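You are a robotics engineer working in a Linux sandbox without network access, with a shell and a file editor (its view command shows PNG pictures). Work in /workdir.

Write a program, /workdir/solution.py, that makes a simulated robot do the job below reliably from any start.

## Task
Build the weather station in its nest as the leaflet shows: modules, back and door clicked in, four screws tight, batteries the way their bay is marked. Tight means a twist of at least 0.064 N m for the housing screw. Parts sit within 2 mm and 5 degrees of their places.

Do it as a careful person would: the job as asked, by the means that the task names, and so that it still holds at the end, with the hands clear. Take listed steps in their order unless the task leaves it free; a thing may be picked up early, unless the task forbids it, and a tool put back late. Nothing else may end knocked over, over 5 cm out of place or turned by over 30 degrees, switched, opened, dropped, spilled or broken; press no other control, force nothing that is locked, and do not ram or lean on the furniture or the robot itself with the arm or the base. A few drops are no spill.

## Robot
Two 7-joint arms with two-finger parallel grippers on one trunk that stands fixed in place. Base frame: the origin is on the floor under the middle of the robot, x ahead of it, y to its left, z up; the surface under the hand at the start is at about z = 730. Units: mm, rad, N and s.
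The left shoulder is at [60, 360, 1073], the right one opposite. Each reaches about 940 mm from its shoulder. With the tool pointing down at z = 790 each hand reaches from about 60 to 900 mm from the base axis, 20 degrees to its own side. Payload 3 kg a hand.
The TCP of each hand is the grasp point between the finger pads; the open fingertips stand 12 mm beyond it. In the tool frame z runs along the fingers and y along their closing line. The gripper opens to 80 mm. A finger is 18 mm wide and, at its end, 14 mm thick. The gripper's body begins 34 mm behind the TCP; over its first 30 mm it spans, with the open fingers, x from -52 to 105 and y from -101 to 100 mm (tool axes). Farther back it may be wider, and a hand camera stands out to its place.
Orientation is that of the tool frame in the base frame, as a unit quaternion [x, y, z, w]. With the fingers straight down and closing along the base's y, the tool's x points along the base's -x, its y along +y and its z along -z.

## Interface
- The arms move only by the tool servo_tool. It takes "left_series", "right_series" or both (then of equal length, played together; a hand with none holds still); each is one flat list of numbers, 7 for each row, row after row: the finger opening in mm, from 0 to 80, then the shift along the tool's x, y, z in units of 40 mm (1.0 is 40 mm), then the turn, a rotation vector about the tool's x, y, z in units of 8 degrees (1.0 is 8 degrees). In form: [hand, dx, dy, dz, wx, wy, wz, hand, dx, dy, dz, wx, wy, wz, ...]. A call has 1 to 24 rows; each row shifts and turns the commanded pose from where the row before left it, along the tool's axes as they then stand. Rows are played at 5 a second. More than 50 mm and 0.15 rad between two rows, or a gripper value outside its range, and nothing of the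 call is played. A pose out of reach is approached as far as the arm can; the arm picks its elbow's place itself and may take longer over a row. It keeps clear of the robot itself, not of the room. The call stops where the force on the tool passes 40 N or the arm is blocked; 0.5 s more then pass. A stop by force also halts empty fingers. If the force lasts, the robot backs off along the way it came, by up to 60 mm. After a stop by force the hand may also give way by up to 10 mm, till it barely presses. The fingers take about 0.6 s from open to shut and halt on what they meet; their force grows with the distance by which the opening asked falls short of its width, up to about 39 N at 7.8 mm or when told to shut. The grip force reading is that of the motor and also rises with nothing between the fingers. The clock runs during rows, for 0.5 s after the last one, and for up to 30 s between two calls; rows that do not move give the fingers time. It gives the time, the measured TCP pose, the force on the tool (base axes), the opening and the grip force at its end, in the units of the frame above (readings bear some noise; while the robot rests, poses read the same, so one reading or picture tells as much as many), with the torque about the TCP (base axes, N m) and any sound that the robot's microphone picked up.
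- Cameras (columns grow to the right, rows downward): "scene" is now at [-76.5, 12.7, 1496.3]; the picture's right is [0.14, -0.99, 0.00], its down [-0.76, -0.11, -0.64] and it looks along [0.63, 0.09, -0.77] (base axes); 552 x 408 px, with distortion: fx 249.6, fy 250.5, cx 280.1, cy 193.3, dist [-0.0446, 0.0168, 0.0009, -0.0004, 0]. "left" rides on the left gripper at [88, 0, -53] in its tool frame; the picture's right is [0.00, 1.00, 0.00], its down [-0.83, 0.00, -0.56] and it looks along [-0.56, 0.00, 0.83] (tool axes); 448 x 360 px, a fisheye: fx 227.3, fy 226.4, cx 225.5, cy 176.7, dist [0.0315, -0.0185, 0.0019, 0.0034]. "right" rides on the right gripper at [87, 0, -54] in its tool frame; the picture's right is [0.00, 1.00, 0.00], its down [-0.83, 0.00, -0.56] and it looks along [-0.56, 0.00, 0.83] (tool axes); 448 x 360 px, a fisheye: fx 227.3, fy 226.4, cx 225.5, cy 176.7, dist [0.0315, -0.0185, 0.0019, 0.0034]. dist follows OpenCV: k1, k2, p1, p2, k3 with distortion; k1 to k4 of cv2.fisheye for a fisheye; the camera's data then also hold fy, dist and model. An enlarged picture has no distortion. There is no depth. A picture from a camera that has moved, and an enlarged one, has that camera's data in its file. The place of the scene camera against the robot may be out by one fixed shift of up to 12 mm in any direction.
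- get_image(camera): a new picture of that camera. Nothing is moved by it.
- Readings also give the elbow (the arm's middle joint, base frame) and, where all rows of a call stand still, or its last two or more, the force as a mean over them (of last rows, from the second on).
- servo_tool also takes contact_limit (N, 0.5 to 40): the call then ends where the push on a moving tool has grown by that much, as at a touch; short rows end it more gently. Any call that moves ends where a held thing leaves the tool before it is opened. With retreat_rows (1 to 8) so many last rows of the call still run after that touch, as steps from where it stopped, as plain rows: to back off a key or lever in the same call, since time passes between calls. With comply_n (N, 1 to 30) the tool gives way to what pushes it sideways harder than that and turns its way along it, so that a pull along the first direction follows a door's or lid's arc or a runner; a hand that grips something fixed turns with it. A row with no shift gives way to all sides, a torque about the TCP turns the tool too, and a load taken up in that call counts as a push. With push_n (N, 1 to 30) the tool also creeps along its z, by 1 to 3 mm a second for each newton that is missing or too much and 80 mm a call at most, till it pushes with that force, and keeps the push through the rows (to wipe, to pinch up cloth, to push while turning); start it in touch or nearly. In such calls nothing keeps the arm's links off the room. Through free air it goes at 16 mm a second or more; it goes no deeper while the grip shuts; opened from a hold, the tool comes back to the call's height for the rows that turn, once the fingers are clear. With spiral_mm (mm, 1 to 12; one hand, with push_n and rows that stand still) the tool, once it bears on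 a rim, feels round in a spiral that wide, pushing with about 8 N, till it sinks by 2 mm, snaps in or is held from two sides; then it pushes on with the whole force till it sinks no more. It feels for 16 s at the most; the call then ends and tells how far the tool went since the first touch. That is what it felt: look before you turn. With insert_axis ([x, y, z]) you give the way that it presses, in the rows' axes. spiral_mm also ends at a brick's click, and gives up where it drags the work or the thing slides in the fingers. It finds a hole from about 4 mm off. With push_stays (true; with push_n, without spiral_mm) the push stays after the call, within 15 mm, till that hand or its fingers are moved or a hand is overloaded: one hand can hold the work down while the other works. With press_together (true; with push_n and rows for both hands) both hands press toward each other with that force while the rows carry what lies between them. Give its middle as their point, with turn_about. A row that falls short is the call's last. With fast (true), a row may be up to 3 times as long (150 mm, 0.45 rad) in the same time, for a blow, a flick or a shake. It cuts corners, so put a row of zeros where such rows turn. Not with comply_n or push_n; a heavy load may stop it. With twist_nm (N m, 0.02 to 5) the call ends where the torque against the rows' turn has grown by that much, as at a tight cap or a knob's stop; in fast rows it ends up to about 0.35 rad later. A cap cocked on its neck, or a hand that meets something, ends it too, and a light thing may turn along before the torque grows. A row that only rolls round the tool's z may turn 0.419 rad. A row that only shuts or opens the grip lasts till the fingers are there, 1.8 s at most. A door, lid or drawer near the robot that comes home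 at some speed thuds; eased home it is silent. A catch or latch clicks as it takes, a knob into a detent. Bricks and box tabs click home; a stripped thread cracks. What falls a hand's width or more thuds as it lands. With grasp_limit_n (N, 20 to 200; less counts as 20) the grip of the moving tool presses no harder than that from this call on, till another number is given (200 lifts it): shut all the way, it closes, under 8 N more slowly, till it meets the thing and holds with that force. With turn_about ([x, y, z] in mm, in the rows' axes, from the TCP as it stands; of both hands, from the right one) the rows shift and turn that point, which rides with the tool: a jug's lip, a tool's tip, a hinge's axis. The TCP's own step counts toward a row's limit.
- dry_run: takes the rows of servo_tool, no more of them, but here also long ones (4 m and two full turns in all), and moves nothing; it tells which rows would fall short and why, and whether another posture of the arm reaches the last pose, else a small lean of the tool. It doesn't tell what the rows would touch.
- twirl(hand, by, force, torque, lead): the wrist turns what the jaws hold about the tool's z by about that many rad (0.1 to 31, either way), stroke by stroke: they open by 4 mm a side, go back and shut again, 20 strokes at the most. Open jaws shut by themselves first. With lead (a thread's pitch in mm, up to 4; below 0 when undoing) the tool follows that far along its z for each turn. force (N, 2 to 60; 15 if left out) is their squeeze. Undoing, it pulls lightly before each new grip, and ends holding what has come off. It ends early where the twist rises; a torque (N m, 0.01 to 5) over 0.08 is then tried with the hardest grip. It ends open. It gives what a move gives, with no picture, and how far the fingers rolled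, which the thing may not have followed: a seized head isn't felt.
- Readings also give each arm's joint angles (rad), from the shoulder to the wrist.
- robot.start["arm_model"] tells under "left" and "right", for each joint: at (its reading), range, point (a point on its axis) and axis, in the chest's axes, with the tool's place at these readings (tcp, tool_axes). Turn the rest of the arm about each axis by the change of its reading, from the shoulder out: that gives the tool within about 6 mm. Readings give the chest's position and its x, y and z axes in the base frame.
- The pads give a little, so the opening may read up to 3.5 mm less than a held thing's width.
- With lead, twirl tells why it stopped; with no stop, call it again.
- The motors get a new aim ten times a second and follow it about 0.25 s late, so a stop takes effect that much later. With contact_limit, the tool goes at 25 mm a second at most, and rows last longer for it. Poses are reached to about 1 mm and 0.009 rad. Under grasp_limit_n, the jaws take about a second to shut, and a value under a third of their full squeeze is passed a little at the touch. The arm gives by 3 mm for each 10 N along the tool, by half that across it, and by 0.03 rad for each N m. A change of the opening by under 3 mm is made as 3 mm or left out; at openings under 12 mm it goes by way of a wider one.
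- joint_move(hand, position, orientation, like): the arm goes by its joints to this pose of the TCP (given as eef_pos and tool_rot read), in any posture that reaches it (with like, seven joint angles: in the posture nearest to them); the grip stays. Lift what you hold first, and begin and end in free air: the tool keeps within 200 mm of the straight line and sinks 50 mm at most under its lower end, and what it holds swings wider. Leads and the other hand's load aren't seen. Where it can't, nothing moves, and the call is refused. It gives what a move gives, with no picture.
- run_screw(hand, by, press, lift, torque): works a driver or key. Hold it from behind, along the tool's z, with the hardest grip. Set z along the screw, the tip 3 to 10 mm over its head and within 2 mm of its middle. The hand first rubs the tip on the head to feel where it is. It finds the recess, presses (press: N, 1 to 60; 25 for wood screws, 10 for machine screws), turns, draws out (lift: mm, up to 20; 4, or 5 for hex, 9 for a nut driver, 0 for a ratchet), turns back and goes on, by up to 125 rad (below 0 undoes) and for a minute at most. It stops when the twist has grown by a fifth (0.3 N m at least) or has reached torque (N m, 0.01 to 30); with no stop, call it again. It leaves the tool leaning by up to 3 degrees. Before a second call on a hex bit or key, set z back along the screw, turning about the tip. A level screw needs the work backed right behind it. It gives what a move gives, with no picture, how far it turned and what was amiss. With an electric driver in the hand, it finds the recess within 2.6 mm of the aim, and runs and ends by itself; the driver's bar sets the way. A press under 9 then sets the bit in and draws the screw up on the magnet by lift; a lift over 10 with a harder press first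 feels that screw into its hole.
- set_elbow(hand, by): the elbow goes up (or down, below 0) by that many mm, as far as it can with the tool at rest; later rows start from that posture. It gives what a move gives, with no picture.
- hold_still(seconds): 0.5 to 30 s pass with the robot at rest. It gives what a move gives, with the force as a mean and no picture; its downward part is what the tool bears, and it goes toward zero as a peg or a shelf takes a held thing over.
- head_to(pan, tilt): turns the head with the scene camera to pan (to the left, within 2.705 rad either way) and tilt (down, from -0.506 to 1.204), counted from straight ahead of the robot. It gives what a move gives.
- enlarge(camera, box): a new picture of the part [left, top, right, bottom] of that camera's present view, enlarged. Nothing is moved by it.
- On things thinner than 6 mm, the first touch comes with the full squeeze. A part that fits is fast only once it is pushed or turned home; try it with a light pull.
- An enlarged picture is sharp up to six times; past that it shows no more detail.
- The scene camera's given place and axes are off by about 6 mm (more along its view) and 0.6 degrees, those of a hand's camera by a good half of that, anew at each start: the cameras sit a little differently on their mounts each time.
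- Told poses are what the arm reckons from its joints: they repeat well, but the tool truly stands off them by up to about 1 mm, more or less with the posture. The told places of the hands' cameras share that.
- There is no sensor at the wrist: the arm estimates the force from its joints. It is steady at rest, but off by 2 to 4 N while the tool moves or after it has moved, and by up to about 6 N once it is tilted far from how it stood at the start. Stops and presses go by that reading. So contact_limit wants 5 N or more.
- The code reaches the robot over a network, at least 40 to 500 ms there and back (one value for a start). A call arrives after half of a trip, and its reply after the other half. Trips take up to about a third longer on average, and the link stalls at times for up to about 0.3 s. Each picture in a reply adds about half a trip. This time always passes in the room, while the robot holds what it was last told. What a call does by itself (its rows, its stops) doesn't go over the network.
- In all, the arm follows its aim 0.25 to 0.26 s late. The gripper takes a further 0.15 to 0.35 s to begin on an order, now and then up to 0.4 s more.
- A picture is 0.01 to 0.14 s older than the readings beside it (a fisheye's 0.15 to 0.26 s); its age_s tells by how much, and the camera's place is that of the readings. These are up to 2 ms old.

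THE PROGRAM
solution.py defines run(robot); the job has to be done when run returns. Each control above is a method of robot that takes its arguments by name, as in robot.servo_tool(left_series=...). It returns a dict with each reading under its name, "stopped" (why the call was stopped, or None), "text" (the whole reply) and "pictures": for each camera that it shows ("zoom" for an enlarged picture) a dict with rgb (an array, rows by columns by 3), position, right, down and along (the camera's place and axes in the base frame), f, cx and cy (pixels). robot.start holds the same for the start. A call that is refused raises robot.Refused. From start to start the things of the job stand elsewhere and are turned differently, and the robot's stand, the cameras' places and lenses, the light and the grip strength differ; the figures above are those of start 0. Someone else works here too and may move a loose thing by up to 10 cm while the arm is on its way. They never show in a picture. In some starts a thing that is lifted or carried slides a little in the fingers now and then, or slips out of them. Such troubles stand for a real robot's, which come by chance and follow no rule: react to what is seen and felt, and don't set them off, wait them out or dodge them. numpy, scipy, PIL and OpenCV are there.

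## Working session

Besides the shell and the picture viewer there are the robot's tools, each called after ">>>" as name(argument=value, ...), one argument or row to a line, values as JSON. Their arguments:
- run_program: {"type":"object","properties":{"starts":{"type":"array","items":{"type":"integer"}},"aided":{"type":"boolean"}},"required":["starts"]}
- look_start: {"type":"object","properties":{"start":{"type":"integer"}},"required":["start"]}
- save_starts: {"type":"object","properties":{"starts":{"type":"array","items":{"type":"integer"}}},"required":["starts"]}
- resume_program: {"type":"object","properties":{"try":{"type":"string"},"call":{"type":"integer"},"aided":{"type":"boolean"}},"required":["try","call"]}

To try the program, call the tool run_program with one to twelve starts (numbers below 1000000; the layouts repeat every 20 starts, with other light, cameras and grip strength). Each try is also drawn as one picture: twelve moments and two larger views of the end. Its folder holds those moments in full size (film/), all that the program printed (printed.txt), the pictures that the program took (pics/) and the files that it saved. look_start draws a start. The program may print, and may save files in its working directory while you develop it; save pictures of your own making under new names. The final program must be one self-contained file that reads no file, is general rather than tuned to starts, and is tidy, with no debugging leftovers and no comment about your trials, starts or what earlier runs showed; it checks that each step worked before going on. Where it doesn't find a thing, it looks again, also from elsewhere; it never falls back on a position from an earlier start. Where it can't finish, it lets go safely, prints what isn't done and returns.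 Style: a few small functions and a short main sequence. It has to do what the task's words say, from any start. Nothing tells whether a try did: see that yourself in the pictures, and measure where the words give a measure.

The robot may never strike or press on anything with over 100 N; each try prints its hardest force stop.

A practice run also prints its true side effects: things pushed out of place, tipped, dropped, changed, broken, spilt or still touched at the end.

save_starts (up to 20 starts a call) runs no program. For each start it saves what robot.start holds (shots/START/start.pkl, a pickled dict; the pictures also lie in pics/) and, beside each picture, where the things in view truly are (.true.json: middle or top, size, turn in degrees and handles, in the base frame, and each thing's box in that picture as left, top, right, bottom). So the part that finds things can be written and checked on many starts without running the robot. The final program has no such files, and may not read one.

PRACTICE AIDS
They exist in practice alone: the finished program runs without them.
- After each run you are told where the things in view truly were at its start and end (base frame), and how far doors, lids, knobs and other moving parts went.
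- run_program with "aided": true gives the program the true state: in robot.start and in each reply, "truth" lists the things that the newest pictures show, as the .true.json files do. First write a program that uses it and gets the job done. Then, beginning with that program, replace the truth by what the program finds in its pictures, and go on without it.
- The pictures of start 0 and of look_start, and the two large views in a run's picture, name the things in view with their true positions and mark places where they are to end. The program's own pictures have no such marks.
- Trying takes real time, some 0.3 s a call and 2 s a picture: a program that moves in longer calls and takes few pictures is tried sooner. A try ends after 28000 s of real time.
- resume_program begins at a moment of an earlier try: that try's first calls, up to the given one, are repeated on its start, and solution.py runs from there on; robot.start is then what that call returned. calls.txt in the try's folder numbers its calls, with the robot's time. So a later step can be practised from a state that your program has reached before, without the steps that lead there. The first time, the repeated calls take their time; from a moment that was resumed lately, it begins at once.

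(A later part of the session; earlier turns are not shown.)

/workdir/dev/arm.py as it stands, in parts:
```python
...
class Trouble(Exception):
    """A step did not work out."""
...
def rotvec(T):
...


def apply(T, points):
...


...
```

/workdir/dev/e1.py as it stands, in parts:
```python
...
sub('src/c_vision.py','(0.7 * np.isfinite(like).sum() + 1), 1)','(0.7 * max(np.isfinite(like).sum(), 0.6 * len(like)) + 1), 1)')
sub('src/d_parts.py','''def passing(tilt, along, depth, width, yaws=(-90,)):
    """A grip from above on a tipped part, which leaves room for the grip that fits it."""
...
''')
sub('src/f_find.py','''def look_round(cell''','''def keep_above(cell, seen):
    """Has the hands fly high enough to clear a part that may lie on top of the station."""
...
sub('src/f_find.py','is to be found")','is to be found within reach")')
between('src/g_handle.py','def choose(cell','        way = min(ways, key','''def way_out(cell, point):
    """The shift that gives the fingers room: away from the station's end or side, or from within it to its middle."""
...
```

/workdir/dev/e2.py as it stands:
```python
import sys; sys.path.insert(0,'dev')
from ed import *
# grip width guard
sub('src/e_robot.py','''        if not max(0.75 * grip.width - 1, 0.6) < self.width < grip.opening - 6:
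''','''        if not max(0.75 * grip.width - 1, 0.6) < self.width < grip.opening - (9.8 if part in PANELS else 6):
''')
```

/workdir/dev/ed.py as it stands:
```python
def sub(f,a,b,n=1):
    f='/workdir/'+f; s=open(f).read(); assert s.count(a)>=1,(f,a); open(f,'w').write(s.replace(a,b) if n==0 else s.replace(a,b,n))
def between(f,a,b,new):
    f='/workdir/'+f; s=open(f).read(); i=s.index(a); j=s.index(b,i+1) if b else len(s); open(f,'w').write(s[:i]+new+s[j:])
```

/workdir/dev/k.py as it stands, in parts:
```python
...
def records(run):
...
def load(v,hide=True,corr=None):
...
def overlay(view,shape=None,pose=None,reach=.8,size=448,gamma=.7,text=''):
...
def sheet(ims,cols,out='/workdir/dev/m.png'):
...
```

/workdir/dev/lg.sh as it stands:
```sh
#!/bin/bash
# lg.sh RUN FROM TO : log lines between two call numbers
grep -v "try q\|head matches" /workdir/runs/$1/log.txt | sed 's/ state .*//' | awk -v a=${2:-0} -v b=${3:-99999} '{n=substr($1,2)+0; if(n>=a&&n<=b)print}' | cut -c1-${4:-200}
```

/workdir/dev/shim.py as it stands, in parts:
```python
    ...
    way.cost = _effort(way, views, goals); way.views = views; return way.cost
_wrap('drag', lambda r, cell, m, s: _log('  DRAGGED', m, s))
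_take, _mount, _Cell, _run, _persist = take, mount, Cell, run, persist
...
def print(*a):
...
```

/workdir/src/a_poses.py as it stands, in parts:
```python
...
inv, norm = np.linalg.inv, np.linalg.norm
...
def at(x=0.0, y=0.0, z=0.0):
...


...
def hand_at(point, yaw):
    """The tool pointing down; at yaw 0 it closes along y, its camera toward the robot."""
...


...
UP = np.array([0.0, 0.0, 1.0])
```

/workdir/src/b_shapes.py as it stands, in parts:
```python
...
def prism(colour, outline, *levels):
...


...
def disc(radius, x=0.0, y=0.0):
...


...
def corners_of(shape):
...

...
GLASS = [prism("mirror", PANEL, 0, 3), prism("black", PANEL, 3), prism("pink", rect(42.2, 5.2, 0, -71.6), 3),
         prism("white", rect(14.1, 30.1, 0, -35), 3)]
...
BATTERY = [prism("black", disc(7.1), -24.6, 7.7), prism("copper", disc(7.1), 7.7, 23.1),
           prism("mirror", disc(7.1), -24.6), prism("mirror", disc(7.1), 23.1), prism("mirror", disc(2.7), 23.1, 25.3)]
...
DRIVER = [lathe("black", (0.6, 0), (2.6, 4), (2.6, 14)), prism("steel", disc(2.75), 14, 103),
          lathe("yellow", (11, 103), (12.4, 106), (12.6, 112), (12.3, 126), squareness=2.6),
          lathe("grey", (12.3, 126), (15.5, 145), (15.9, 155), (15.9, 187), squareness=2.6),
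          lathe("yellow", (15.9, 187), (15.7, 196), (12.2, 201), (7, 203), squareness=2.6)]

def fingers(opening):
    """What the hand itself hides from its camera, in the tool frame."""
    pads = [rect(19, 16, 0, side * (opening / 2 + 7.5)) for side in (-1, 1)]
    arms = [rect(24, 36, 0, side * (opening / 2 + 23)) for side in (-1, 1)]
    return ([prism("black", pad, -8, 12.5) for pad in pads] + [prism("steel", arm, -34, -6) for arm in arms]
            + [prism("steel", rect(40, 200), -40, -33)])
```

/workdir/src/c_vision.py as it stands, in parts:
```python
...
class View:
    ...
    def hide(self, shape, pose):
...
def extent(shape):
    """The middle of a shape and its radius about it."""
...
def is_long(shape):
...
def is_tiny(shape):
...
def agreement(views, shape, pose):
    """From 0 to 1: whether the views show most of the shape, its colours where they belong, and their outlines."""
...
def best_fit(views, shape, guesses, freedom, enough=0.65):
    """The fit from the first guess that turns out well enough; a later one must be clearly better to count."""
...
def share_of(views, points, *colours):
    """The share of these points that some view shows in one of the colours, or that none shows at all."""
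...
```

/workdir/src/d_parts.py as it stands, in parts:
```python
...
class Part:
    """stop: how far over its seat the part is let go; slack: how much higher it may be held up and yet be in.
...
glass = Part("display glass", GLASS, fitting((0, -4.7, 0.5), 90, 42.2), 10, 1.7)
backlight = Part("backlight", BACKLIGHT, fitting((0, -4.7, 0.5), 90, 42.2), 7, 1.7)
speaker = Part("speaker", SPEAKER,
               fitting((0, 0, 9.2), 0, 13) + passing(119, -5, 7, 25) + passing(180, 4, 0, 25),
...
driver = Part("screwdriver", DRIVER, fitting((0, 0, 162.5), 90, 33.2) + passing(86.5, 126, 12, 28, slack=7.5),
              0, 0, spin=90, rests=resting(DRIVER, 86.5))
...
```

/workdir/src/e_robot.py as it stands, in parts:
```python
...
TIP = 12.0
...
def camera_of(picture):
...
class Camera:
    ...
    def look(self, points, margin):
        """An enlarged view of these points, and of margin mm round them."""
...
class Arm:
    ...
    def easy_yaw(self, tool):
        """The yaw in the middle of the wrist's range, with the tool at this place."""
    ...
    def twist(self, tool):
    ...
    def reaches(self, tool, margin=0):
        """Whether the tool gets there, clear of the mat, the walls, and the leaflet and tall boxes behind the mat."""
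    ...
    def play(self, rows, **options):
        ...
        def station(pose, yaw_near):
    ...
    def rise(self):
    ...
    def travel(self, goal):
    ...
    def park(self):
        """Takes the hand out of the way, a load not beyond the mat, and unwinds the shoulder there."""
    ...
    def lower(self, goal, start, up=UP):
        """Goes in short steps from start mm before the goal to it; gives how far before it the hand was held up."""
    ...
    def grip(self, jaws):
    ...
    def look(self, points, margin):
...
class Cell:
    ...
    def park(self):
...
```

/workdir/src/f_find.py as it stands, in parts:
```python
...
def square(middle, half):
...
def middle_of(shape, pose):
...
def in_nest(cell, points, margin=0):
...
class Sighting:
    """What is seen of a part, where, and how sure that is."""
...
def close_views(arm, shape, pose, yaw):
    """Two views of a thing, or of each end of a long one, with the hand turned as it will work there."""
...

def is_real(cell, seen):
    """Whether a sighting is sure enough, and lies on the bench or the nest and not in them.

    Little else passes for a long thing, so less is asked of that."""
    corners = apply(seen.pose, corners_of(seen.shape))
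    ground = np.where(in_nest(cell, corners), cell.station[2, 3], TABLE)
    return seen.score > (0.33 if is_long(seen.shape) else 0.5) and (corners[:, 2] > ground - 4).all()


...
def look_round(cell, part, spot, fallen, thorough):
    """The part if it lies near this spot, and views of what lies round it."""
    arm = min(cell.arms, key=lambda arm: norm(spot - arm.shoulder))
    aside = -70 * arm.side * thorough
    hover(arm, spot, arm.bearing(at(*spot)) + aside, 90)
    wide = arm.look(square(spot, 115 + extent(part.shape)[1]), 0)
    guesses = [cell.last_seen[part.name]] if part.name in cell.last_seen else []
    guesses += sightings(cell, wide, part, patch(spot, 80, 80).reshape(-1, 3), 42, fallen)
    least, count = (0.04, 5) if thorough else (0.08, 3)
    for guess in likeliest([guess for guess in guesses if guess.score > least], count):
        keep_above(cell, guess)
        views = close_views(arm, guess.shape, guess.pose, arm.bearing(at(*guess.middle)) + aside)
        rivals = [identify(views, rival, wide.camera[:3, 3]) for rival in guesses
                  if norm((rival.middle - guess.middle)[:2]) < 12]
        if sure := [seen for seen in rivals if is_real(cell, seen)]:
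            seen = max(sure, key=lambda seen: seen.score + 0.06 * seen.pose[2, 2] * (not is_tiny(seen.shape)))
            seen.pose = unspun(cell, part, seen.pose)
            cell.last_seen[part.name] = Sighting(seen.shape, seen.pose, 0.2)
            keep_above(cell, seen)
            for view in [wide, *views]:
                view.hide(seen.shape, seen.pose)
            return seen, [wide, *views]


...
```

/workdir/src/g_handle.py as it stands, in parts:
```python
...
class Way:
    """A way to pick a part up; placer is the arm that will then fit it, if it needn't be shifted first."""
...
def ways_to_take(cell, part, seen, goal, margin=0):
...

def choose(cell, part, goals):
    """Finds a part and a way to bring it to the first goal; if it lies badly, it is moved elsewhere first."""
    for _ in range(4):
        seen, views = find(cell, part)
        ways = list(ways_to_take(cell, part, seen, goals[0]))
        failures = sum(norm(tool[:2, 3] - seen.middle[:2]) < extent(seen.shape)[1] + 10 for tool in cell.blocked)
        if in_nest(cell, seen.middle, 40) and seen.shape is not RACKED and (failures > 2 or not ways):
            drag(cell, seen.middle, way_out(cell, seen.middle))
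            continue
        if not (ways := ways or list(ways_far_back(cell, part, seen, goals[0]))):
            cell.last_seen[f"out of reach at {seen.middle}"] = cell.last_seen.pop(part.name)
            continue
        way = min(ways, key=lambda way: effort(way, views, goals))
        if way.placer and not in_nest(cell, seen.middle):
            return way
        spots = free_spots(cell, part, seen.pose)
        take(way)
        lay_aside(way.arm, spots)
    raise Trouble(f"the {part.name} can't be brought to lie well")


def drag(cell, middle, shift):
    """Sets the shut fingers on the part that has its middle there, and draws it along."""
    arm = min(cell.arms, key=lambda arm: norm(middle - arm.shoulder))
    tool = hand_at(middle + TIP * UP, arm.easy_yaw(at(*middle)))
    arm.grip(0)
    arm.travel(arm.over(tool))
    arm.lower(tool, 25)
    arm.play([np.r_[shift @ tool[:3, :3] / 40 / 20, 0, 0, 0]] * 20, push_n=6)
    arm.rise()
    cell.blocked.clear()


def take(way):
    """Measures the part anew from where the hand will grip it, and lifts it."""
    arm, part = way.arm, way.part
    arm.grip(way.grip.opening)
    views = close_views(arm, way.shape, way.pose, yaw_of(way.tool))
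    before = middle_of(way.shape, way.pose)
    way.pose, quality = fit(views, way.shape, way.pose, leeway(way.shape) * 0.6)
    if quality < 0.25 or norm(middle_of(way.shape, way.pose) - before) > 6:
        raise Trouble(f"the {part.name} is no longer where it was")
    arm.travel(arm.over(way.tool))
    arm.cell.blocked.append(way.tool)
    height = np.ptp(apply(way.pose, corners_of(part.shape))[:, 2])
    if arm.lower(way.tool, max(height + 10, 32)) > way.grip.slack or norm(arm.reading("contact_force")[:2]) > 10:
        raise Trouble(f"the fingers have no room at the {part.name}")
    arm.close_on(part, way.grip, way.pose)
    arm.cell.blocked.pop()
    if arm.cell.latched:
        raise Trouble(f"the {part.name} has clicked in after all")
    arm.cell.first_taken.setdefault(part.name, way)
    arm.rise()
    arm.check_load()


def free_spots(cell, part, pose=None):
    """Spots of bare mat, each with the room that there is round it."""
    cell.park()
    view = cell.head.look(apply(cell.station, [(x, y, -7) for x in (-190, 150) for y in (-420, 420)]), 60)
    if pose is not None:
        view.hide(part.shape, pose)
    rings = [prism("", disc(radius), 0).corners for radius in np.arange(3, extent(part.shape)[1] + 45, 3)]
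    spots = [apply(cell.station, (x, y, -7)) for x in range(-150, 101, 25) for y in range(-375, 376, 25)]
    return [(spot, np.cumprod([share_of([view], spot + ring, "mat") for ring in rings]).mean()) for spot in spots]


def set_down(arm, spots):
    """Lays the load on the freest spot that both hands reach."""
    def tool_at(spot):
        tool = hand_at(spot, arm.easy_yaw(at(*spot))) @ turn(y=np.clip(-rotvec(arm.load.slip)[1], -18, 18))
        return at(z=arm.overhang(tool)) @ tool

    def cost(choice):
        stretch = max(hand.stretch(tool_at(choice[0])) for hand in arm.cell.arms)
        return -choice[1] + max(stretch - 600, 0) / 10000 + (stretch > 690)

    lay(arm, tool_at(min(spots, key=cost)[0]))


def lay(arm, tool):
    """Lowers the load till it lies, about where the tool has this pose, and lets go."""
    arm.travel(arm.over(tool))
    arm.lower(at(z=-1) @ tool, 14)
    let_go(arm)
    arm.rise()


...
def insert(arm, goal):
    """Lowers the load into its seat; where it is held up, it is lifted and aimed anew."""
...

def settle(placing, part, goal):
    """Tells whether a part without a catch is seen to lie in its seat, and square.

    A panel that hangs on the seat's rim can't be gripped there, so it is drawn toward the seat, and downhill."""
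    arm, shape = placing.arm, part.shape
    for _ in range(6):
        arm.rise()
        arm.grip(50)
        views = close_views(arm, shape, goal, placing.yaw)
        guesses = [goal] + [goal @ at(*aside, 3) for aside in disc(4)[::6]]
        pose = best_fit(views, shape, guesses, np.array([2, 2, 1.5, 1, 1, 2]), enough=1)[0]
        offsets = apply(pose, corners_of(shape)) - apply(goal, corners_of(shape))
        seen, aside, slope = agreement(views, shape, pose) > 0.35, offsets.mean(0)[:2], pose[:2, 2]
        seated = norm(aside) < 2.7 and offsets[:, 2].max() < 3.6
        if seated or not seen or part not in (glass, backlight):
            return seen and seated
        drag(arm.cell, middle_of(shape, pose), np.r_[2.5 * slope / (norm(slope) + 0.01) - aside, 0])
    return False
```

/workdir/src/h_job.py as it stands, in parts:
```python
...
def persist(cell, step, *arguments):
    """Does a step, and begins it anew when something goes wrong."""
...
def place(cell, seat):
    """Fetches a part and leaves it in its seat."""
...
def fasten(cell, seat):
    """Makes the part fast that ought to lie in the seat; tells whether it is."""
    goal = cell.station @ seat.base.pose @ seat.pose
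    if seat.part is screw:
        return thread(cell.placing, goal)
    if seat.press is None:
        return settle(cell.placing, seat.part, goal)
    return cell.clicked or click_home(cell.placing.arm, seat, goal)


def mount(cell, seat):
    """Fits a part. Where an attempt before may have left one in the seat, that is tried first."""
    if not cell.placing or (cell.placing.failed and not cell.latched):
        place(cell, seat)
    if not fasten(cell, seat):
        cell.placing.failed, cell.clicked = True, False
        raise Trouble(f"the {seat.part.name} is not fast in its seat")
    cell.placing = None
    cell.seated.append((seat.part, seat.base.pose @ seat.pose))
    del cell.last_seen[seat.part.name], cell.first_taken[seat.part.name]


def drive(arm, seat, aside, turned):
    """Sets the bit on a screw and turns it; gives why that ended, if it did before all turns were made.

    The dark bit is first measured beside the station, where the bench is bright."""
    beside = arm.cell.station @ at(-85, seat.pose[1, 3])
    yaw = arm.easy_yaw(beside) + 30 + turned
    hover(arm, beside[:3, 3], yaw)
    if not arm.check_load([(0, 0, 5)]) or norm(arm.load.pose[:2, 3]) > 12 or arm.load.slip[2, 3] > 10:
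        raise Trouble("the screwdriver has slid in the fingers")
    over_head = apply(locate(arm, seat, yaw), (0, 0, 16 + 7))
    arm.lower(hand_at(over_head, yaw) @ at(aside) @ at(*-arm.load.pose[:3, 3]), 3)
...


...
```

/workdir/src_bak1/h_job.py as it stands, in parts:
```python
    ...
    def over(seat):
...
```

```bash
cd /workdir && cat >> dev/e2.py <<'E'
sub('src/d_parts.py','''speaker = Part(''','''PANELS = glass, backlight
speaker = Part(''')
between('src/g_handle.py','def settle(',None,'''def settle(arm, yaw, part, goal):
    """Tells whether a part without a catch is seen to lie in its seat, and square.

    A panel that hangs on the seat's rim can't be gripped there, so it is drawn toward the seat, and downhill;
    if it lies askew, by the end that is farthest out."""
    shape = part.shape
    asides = [(0, 0, 0)] + [(*xy, 3) for xy in disc(4)[::6]] + [(*xy, 8) for xy in disc(9)[::3] if part in PANELS]
    for _ in range(8):
        arm.rise()
        arm.grip(50)
        views = close_views(arm, shape, goal, yaw)
        pose = best_fit(views, shape, [goal @ at(*aside) for aside in asides], np.array([2, 2, 1.5, 1, 1, 2]), 1)[0]
        offsets = apply(pose - goal, corners_of(shape))
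        seen = agreement(views, shape, pose) > 0.35
        seated = norm(offsets.mean(0)[:2]) < 2.7 and offsets[:, 2].max() < 3.6
        if seated or not seen or part not in PANELS:
            return seen and seated
        askew, slope = rotvec(inv(goal) @ pose)[2], pose[:2, 2]
        spots = [(0, y, 1.5) for y in ((-50, 50) if abs(askew) > 1 else (0,))]
        spot = max(spots, key=lambda spot: abs(apply(pose - goal, spot)[0]))
        shift = 2.5 * slope / (norm(slope) + 0.02) - apply(pose - goal, spot)[:2]
        drag(arm.cell, apply(pose, spot), np.r_[shift, 0], -askew)
    return False
''')
between('src/g_handle.py','def drag(','def take(','''def drag(cell, point, shift, angle=0.0):
    """Sets the shut fingers on the part that lies at this point, and draws it along, turning by the angle."""
    arm = min(cell.arms, key=lambda arm: norm(point - arm.shoulder))
    tool = hand_at(point + TIP * UP, arm.easy_yaw(at(*point)))
    arm.grip(0)
    arm.travel(arm.over(tool))
    arm.lower(tool, 25)
    arm.play([np.r_[shift @ tool[:3, :3] / 40, 0, 0, -angle / 8] / 20] * 20, push_n=6)
    arm.rise()
    cell.blocked.clear()


''')
sub('src/h_job.py','settle(cell.placing, seat.part, goal)','settle(cell.placing.arm, cell.placing.yaw, seat.part, goal)')
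between('src/h_job.py','def mount(','def drive(','''def mount(cell, seat):
    """Fits a part. Where an attempt before may have left or dropped one in the seat, that is tried first."""
    part, pose = seat.part, seat.base.pose @ seat.pose
    if not (part in PANELS and part.name in cell.first_taken and settle(cell.arms[0], -90, part, cell.station @ pose)):
        if not cell.placing or (cell.placing.failed and not cell.latched):
            place(cell, seat)
        if not fasten(cell, seat):
            cell.placing.failed, cell.clicked = True, False
            raise Trouble(f"the {part.name} is not fast in its seat")
    cell.placing = None
    cell.seated.append((part, pose))
    cell.last_seen.pop(part.name, None)
    del cell.first_taken[part.name]


''')
# stricter first search
sub('src/f_find.py','''def is_real(cell, seen):
    """Whether a sighting is sure enough, and lies on the bench or the nest and not in them.

    Little else passes for a long thing, so less is asked of that."""
''','''def is_real(cell, seen, thorough):
    """Whether a sighting is sure enough, and lies on the bench or the nest and not in them.

    Little else passes for a long thing, so less is asked of that; much passes for a small module."""
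    least = 0.33 if is_long(seen.shape) else 0.5 if thorough or is_tiny(seen.shape) or seen.shape is BATTERY else 0.6
''')
sub('src/f_find.py','seen.score > (0.33 if is_long(seen.shape) else 0.5) and','seen.score > least and')
sub('src/f_find.py','if is_real(cell, seen)]','if is_real(cell, seen, thorough)]')
# moving the screwdriver away from a screw
sub('src/g_handle.py','''        if in_nest(cell, seen.middle, 40) and seen.shape''','''        if part is screw and failures > 1 and is_by_driver(cell, seen.middle):
            persist(cell, clear_driver_away)
            continue
        if in_nest(cell, seen.middle, 40) and seen.shape''')
sub('src/g_handle.py','''def choose(''','''def is_by_driver(cell, point):
    seen = cell.last_seen.get(driver.name)
    return seen and norm(apply(seen.pose, DRIVER_SPINE) - point, axis=1).min() < 60


def choose(''')
between('src/g_handle.py','def free_spots(','def set_down(','''def free_spots(cell, part, pose=None, spine=np.zeros((1, 3))):
    """Spots of bare mat, each with the room that there is round it, or round a spine of points counted from it."""
    cell.park()
    view = cell.head.look(apply(cell.station, [(x, y, -7) for x in (-190, 150) for y in (-420, 420)]), 60)
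    if pose is not None:
        view.hide(part.shape, pose)
    radii = np.arange(3, extent(part.shape)[1] + 45 - norm(spine[0]), 3)
    rings = [np.vstack([prism("", disc(radius, x, y), 0).corners for x, y, _ in spine]) for radius in radii]
    spots = [apply(cell.station, (x, y, -7)) for x in range(-150, 101, 25) for y in range(-375, 376, 25)]
    return [(spot, np.cumprod([share_of([view], spot + ring, "mat") for ring in rings]).mean()) for spot in spots]


''')
sub('src/g_handle.py','''def lay(arm, tool):''','''def clear_driver_away(cell):
    """Lays the screwdriver, turned as it is, on the freest strip of the mat."""
    way = choose(cell, driver, [cell.station @ at(z=50)])
    spine = apply(way.pose, DRIVER_SPINE)
    choices = [(at(*(spot - spine.mean(0))[:2]) @ way.tool, room)
               for spot, room in free_spots(cell, driver, spine=spine - spine.mean(0))]
    take(way)
    lay(way.arm, max(choices, key=lambda choice: choice[1] + all(arm.reaches(choice[0], 15) for arm in cell.arms))[0])
    cell.blocked.clear()


def lay(arm, tool):''')
sub('src/b_shapes.py','''

def fingers(''','''DRIVER_SPINE = [(0, 0, z) for z in range(15, 191, 25)]


def fingers(''')
E
python3 dev/e2.py; awk 'length>120' src/*.py; sed -n 86,96p src/b_shapes.py
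cat > dev/x_sunk.py <<'E'

_fh = fit_housing
def fit_housing(cell):
    cell.first_taken[glass.name] = Way(glass, GLASS, at(516, 350, 746), glass.grips[0], cell.arms[0], 0, cell.arms[0])
    _fh(cell)
E
sed -i "s/_wrap('drag', lambda r, cell, m, s: _log('  DRAGGED', m, s))/_wrap('drag', lambda r, cell, m, s, a=0: _log('  DRAGGED', m, s, a))/" dev/shim.py
python3 build.py dev FROM=074_start771 SKIP=0 STOP=1 CAP=900 EXTRA=dev/x_sunk.py
```

```text
           prism("mirror", disc(7.1), -24.6), prism("mirror", disc(7.1), 23.1), prism("mirror", disc(2.7), 23.1, 25.3)]
DOOR = [prism("grey", rect(37.8, 58.9), 0, 2), prism("grey", rect(2.5, 24), 2, 6)]
DRIVER = [lathe("black", (0.6, 0), (2.6, 4), (2.6, 14)), prism("steel", disc(2.75), 14, 103),
          lathe("yellow", (11, 103), (12.4, 106), (12.6, 112), (12.3, 126), squareness=2.6),
          lathe("grey", (12.3, 126), (15.5, 145), (15.9, 155), (15.9, 187), squareness=2.6),
          lathe("yellow", (15.9, 187), (15.7, 196), (12.2, 201), (7, 203), squareness=2.6)]
DRIVER_SPINE = [(0, 0, z) for z in range(15, 191, 25)]


def fingers(opening):
    """What the hand itself hides from its camera, in the tool frame."""
resume at call #82
1943 lines
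```

>>> resume_program(
  try="074_start771",
  call=143,
  aided=true,
)

```text
start 771: the program ran to its end; ended at 303 s after 61 calls; force stops 0; side effects: none; picture: runs/075_start771/film.png
truly, at the start (base frame, mm): display glass middle [516.0, 350.0, 747.0], turned -90.0 degrees; backlight panel middle [600.0, 350.0, 747.0], turned -90.0 degrees; speaker middle [561.0, -217.0, 745.0], turned 8.0 degrees; main board middle [718.0, -195.0, 752.0], turned -90.0 degrees; key block middle [642.0, -266.0, 749.0], turned -128.0 degrees; radio module middle [443.0, -173.0, 745.0], turned 69.0 degrees; pressure module middle [531.0, -105.0, 744.0], turned -27.0 degrees; station back housing middle [718.0, 355.0, 750.0], turned -90.0 degrees; housing screw middle [543.0, 83.0, 741.0], turned -150.0 degrees; housing screw middle [517.0, 52.0, 741.0], turned 174.0 degrees; battery door middle [533.0, -160.0, 749.0], turned -90.0 degrees; black and copper battery middle [554.0, -349.0, 742.0], turned 61.0 degrees; black and copper battery middle [700.0, -307.0, 745.0], turned 67.0 degrees; cover rest middle [533.0, -160.0, 742.0], turned -90.0 degrees; battery cradle middle [523.0, -265.0, 742.0], turned -90.0 degrees; screw rack middle [518.0, 150.0, 743.0], turned 0.0 degrees
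truly, at the end (base frame, mm): display glass middle [619.0, 91.0, 750.0], turned -90.0 degrees; backlight panel middle [600.0, 350.0, 747.0], turned -90.0 degrees; speaker middle [561.0, -217.0, 745.0], turned 8.0 degrees; main board middle [718.0, -195.0, 752.0], turned -90.0 degrees; key block middle [642.0, -266.0, 749.0], turned -128.0 degrees; radio module middle [443.0, -173.0, 745.0], turned 69.0 degrees; pressure module middle [531.0, -105.0, 744.0], turned -27.0 degrees; station back housing middle [718.0, 355.0, 750.0], turned -90.0 degrees; battery door middle [533.0, -160.0, 749.0], turned -90.0 degrees; black and copper battery middle [554.0, -349.0, 742.0], turned 61.0 degrees; black and copper battery middle [700.0, -307.0, 745.0], turned 67.0 degrees; glass rest middle [558.0, 350.0, 742.0], turned -90.0 degrees; battery cradle middle [523.0, -265.0, 742.0], turned -90.0 degrees; shield roof middle [695.0, 548.0, 738.0], turned -90.0 degrees; blue plug middle [674.0, -400.0, 736.0], turned 0.0 degrees; spacer middle [684.0, 650.0, 743.0], turned -90.0 degrees
#60 k1 Stopped, because dev stop. Not done: the inner parts and the back; the screws; the batteries and the door; squaring up.
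#61 k1 real 73 s, cpu 9 s, sim 303 s
```

```bash
cd /workdir && dev/lg.sh 075_start771 0 100 190; grep -n "def settle" -A25 src/g_handle.py | head -30
```

```text
#1 210s     head_to right  [381.9, -521.2, 950.0] F [-1.7, 0.5, 0.4] T [0.19, -0.23, 0.0] 
#4 210s MOUNT 0 display glass
#13 224s   fit check_seated GLASS q0.73 moved [-8.6 -3.5  9.1] [ 0.2  0.6 -3.1] [609.1  86.6 757.6] lean[0.3 0.6] yaw-3.2 TRUE d=[0.1 0.6 0.1] yaw-93.0 tilt0
#25 242s   lower left left 1.6 err [-0.4 -0.1  1.7] [ 0.3 -0.  -0. ] [605.9  36.6 772.6] lean[ 0.3 -0. ] yaw-76 F [2.6, -0.6, -1.3]
#26 247s     servo_tool left 6 [617.2, 38.2, 771.0] F [-1.4, -2.3, 5.9] T [0.19, 0.09, -0.06] 
#28 249s   DRAGGED [606.3  36.7 758.9] [12.2  3.1  0. ] 3.1466032525218757
#37 260s   fit check_seated GLASS q0.74 moved [-0.1 -1.7  5. ] [-3.   0.3 -0.7] [617.6  88.3 753.5] lean[-3.   0.4] yaw-0.7 TRUE d=[-0.4  0.4  0. ] yaw-91.0 tilt3
#48 277s   lower left left -0.3 err [-0.4  0.4 -0.3] [-0.1 -0.5 -0.2] [617.2  88.8 766.7] lean[-0.1 -0.5] yaw-71 F [1.4, -0.4, -1.4]
#49 282s     servo_tool left 6 [618.0, 89.9, 764.1] F [-1.5, -4.9, 6.1] T [0.11, 0.11, 0.21] 
#51 284s   DRAGGED [617.6  88.4 755. ] [0.3 3.5 0. ] 0.6900416261408854
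#60 295s   fit check_seated GLASS q0.69 moved [0.7 1.3 1.2] [ 0.2  0.  -0.1] [618.3  91.4 749.7] lean[0.2 0.1] yaw-0.2 TRUE d=[-0.6  0.4  1.2] yaw-90.0 tilt0
#60 295s PRINT Stopped, because dev stop. Not done: the inner parts and the back; the screws; the batteries and the door; squaring up.
#61 303s PRINT real 73 s, cpu 9 s, sim 303 s
372:def settle(arm, yaw, part, goal):
373-    """Tells whether a part without a catch is seen to lie in its seat, and square.
374-
375-    A panel that hangs on the seat's rim can't be gripped there, so it is drawn toward the seat, and downhill;
376-    if it lies askew, by the end that is farthest out."""
377-    shape = part.shape
378-    asides = [(0, 0, 0)] + [(*xy, 3) for xy in disc(4)[::6]] + [(*xy, 8) for xy in disc(9)[::3] if part in PANELS]
379-    for _ in range(8):
380-        arm.rise()
381-        arm.grip(50)
382-        views = close_views(arm, shape, goal, yaw)
383-        pose = best_fit(views, shape, [goal @ at(*aside) for aside in asides], np.array([2, 2, 1.5, 1, 1, 2]), 1)[0]
384-        offsets = apply(pose - goal, corners_of(shape))
385-        seen = agreement(views, shape, pose) > 0.35
386-        seated = norm(offsets.mean(0)[:2]) < 2.7 and offsets[:, 2].max() < 3.6
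387-        if seated or not seen or part not in PANELS:
388-            return seen and seated
389-        askew, slope = rotvec(inv(goal) @ pose)[2], pose[:2, 2]
390-        spots = [(0, y, 1.5) for y in ((-50, 50) if abs(askew) > 1 else (0,))]
391-        spot = max(spots, key=lambda spot: abs(apply(pose - goal, spot)[0]))
392-        shift = 2.5 * slope / (norm(slope) + 0.02) - apply(pose - goal, spot)[:2]
393-        drag(arm.cell, apply(pose, spot), np.r_[shift, 0], -askew)
394-    return False
```

```bash
cd /workdir && cat > dev/t_clear.py <<'E'
import sys,time,types; sys.path.insert(0,'/workdir/dev')
import k
from k import *
ims=[]
for run in ('074_start764','074_start766','074_start762','073_start744'):
    R=records(run)
    calls=[l for l in open(f'runs/{run}/calls.txt') if 'enlarge' in l]
    pics=sorted(glob.glob(f'/workdir/runs/{run}/pics/*_zoom.png'),key=lambda p:int(os.path.basename(p).split('_')[0]))
    n=[int(l.split()[0][1:]) for l in open(f'runs/{run}/log.txt') if 'TAKE screw shift' in l][-1]
    f=[p for c,p in zip(calls,pics) if 'scene' in c and int(c.split()[0])<=n][-1]
    state=eval([l for l in open(f'runs/{run}/log.txt') if ' MOUNT 9 ' in l][0].split(' state ')[1]); station,shift=np.array(state[0]),np.array(state[1])
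    j=json.load(open(f[:-3]+'json'))
    view=load(dict(file=f,cam='scene',camera=shift@camera_of(j),tool=np.eye(4)))
    pose=[r for r in R if r['name']=='DRIVER' and r['who']=='identify'][0]['result'][0]
    cell=types.SimpleNamespace(station=station,park=lambda:0,head=types.SimpleNamespace(look=lambda *a:view),blocked=[],last_seen={driver.name:Sighting(DRIVER,pose)})
    cell.arms=[]
    for s in (1,-1):
        a=Arm.__new__(Arm); a.cell,a.side,a.shoulder,a.jaws,a.load=cell,s,np.array([60,360*s,1073]),39,None; cell.arms.append(a)
    way=min((w for w in ways_to_take(cell,driver,Sighting(DRIVER,pose),station@at(z=50)) if w.placer),key=lambda w:w.arm.twist(w.tool))
    out={}
    k.choose=lambda *a:way; k.take=lambda w:0; k.lay=lambda arm,tool:out.update(t=tool)
    t=time.time(); k.clear_driver_away(cell); new=out['t']@inv(way.tool)@pose
    print(run,way.arm.side,middle_of(DRIVER,new)-station[:3,3],time.time()-t,is_by_driver(cell,station[:3,3]+(-118,-3,-4)),is_by_driver(cell,station[:3,3]+(-100,100,-4)))
    ims.append(overlay(view,DRIVER,new,reach=0,size=420))
sheet(ims,2)
E
python3 dev/t_clear.py
```

```text
Traceback (most recent call last):
  File "/workdir/dev/t_clear.py", line 10, in <module>
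    f=[p for c,p in zip(calls,pics) if 'scene' in c and int(c.split()[0])<=n][-1]
      ~~~~~~~~~~~~~~~~~~~~~~~~~~~~~~~~~~~~~~~~~~~~~~~~~~~~~~~~~~~~~~~~~~~~~~~^^^^
IndexError: list index out of range
```

View /workdir/dev/m.png

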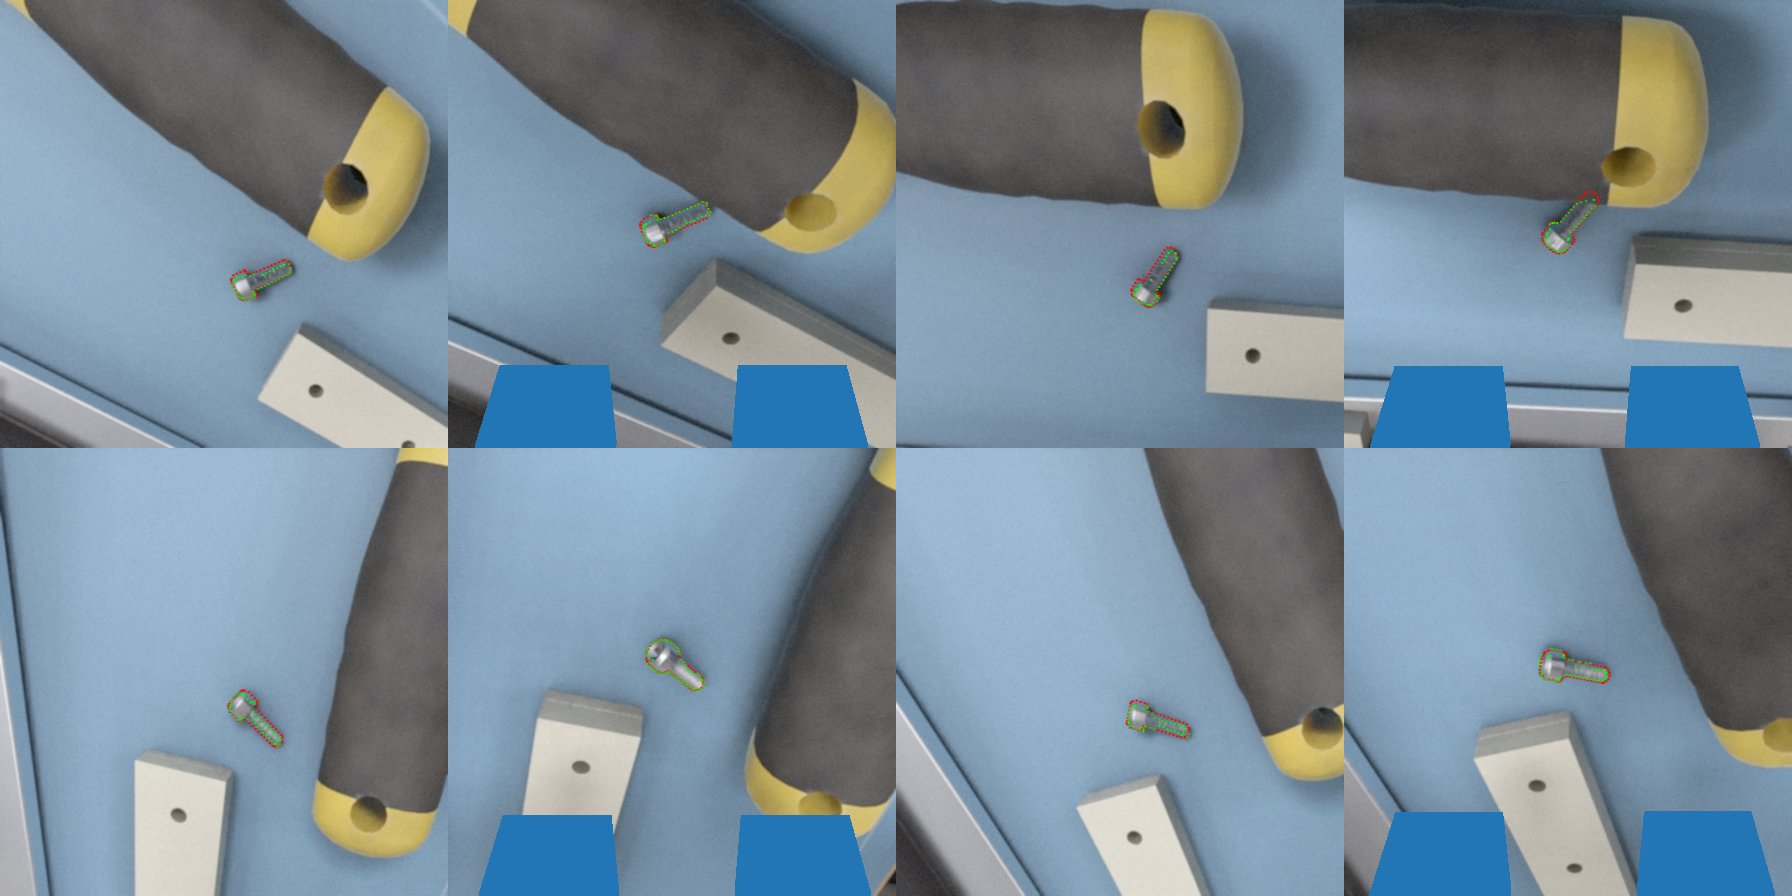

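```bash
cd /workdir && sed -i "s/if 'scene' in c and int(c.split()\[0\])<=n\]\[-1\]/if int(c.split()[0])<=n][-1]/" dev/t_clear.py && sed -i "s/for run in ('074_start764','074_start766','074_start762','073_start744'):/for run in [r for r in sorted(os.listdir('runs')) if r[:3] in ('073','074') and 'TAKE screw shift' in open(f'runs\/{r}\/log.txt').read()][:6]:/" dev/t_clear.py && python3 dev/t_clear.py
```

```text
073_start744 -1 [-150.65  198.5     3.88] 0.5372819900512695 True False
073_start745 -1 [-150.63  198.51    4.46] 0.5204071998596191 True False
073_start751 -1 [  -0.05 -276.01    3.41] 0.5524520874023438 True False
073_start754 -1 [   0.85 -276.      4.81] 0.5392875671386719 True False
073_start757 -1 [  -0.18 -276.01    4.01] 0.5324909687042236 True False
074_start761 -1 [   0.62 -276.01    4.44] 0.5376229286193848 True False
```

View /workdir/dev/m.png

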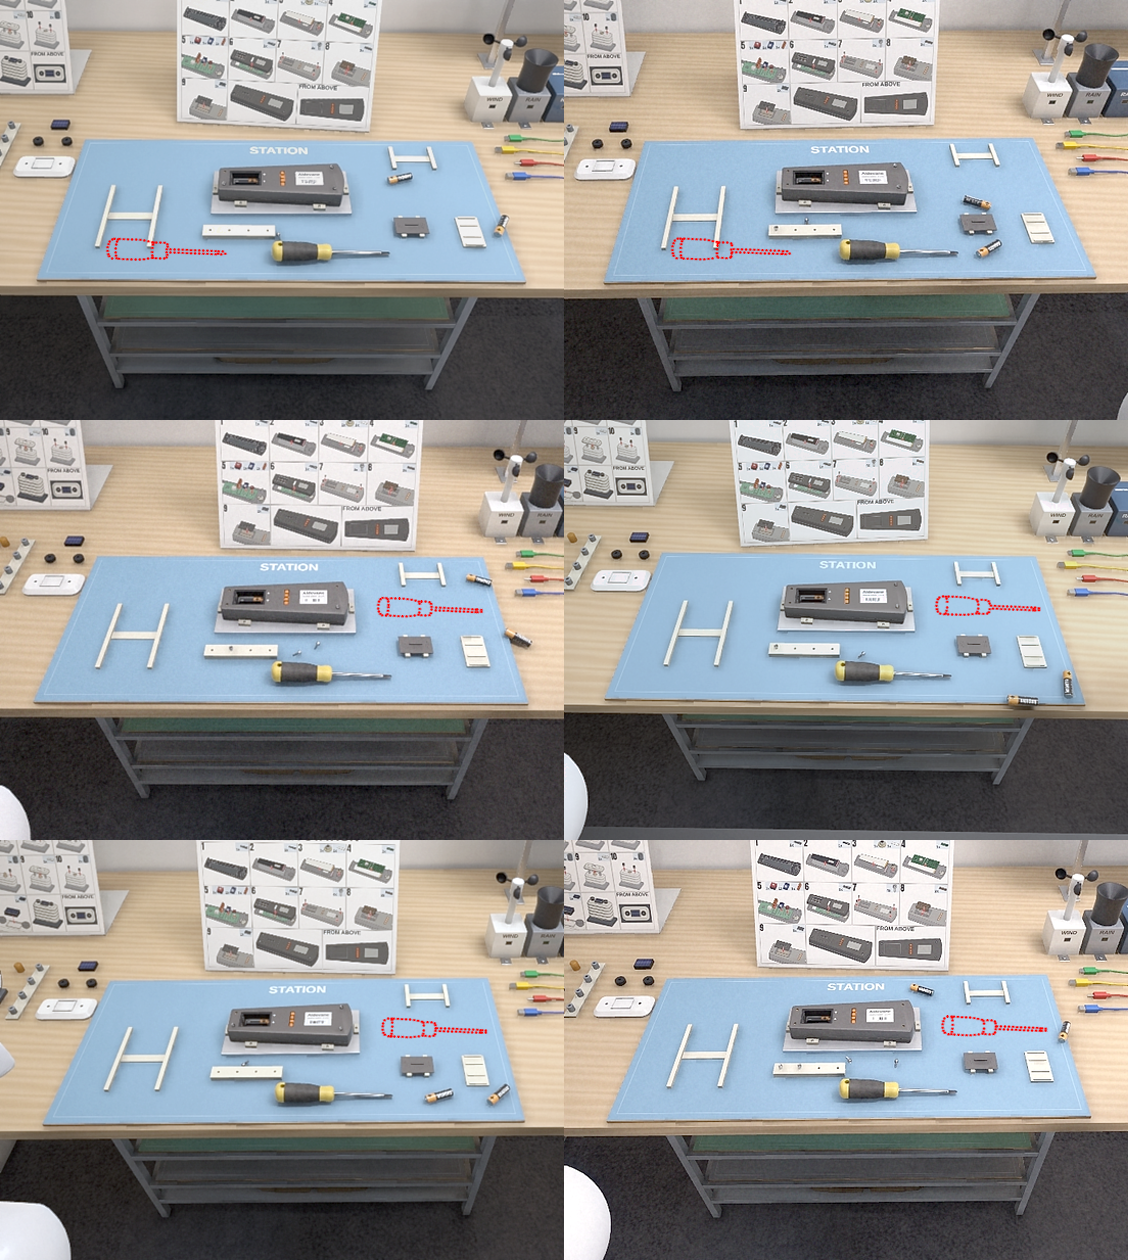

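```bash
cd /workdir && cat > dev/e3.py <<'E'
import sys; sys.path.insert(0,'dev')
from ed import *
between('src/g_handle.py','    radii = np.arange(3, extent','def set_down(','''    radii = np.arange(3, extent(part.shape)[1] + 45 - norm(spine[0]), 3)
    rings = [np.vstack([prism("", disc(radius, x, y), 0).corners for x, y, _ in spine]) for radius in radii]
    spots = [apply(cell.station, (x, y, -7)) for x in range(-150, 101, 25) for y in range(-375, 376, 25)]
    shares = np.array([[share_of([view], spot + ring, "mat") for ring in rings] for spot in spots])
    return list(zip(spots, np.cumprod(shares ** len(spine), axis=1).mean(1)))


''')
sub('src/g_handle.py','choice[1] + all(arm.reaches(choice[0], 15) for arm in cell.arms))[0])','choice[1] + way.arm.reaches(choice[0], 15))[0])')
E
python3 dev/e3.py; sed -i 's/\[:6\]:/[:8]:/; s/size=420/size=330/; s/sheet(ims,2)/sheet(ims,3)/' dev/t_clear.py; python3 dev/t_clear.py
```

```text
073_start744 -1 [ -24.08 -276.09    3.88] 0.6262924671173096 True False
073_start745 -1 [  25.92 -275.92    4.46] 0.664825439453125 True False
073_start751 -1 [  -0.05 -276.01    3.41] 0.7483985424041748 True False
073_start754 -1 [   0.85 -276.      4.81] 0.6608414649963379 True False
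073_start757 -1 [  -0.18 -276.01    4.01] 0.6710381507873535 True False
074_start761 -1 [  25.62 -275.95    4.44] 0.5279042720794678 True False
074_start762 -1 [   0.49 -276.      4.36] 0.6419730186462402 True False
074_start764 -1 [   1.56 -276.      3.49] 0.6380681991577148 True False
```

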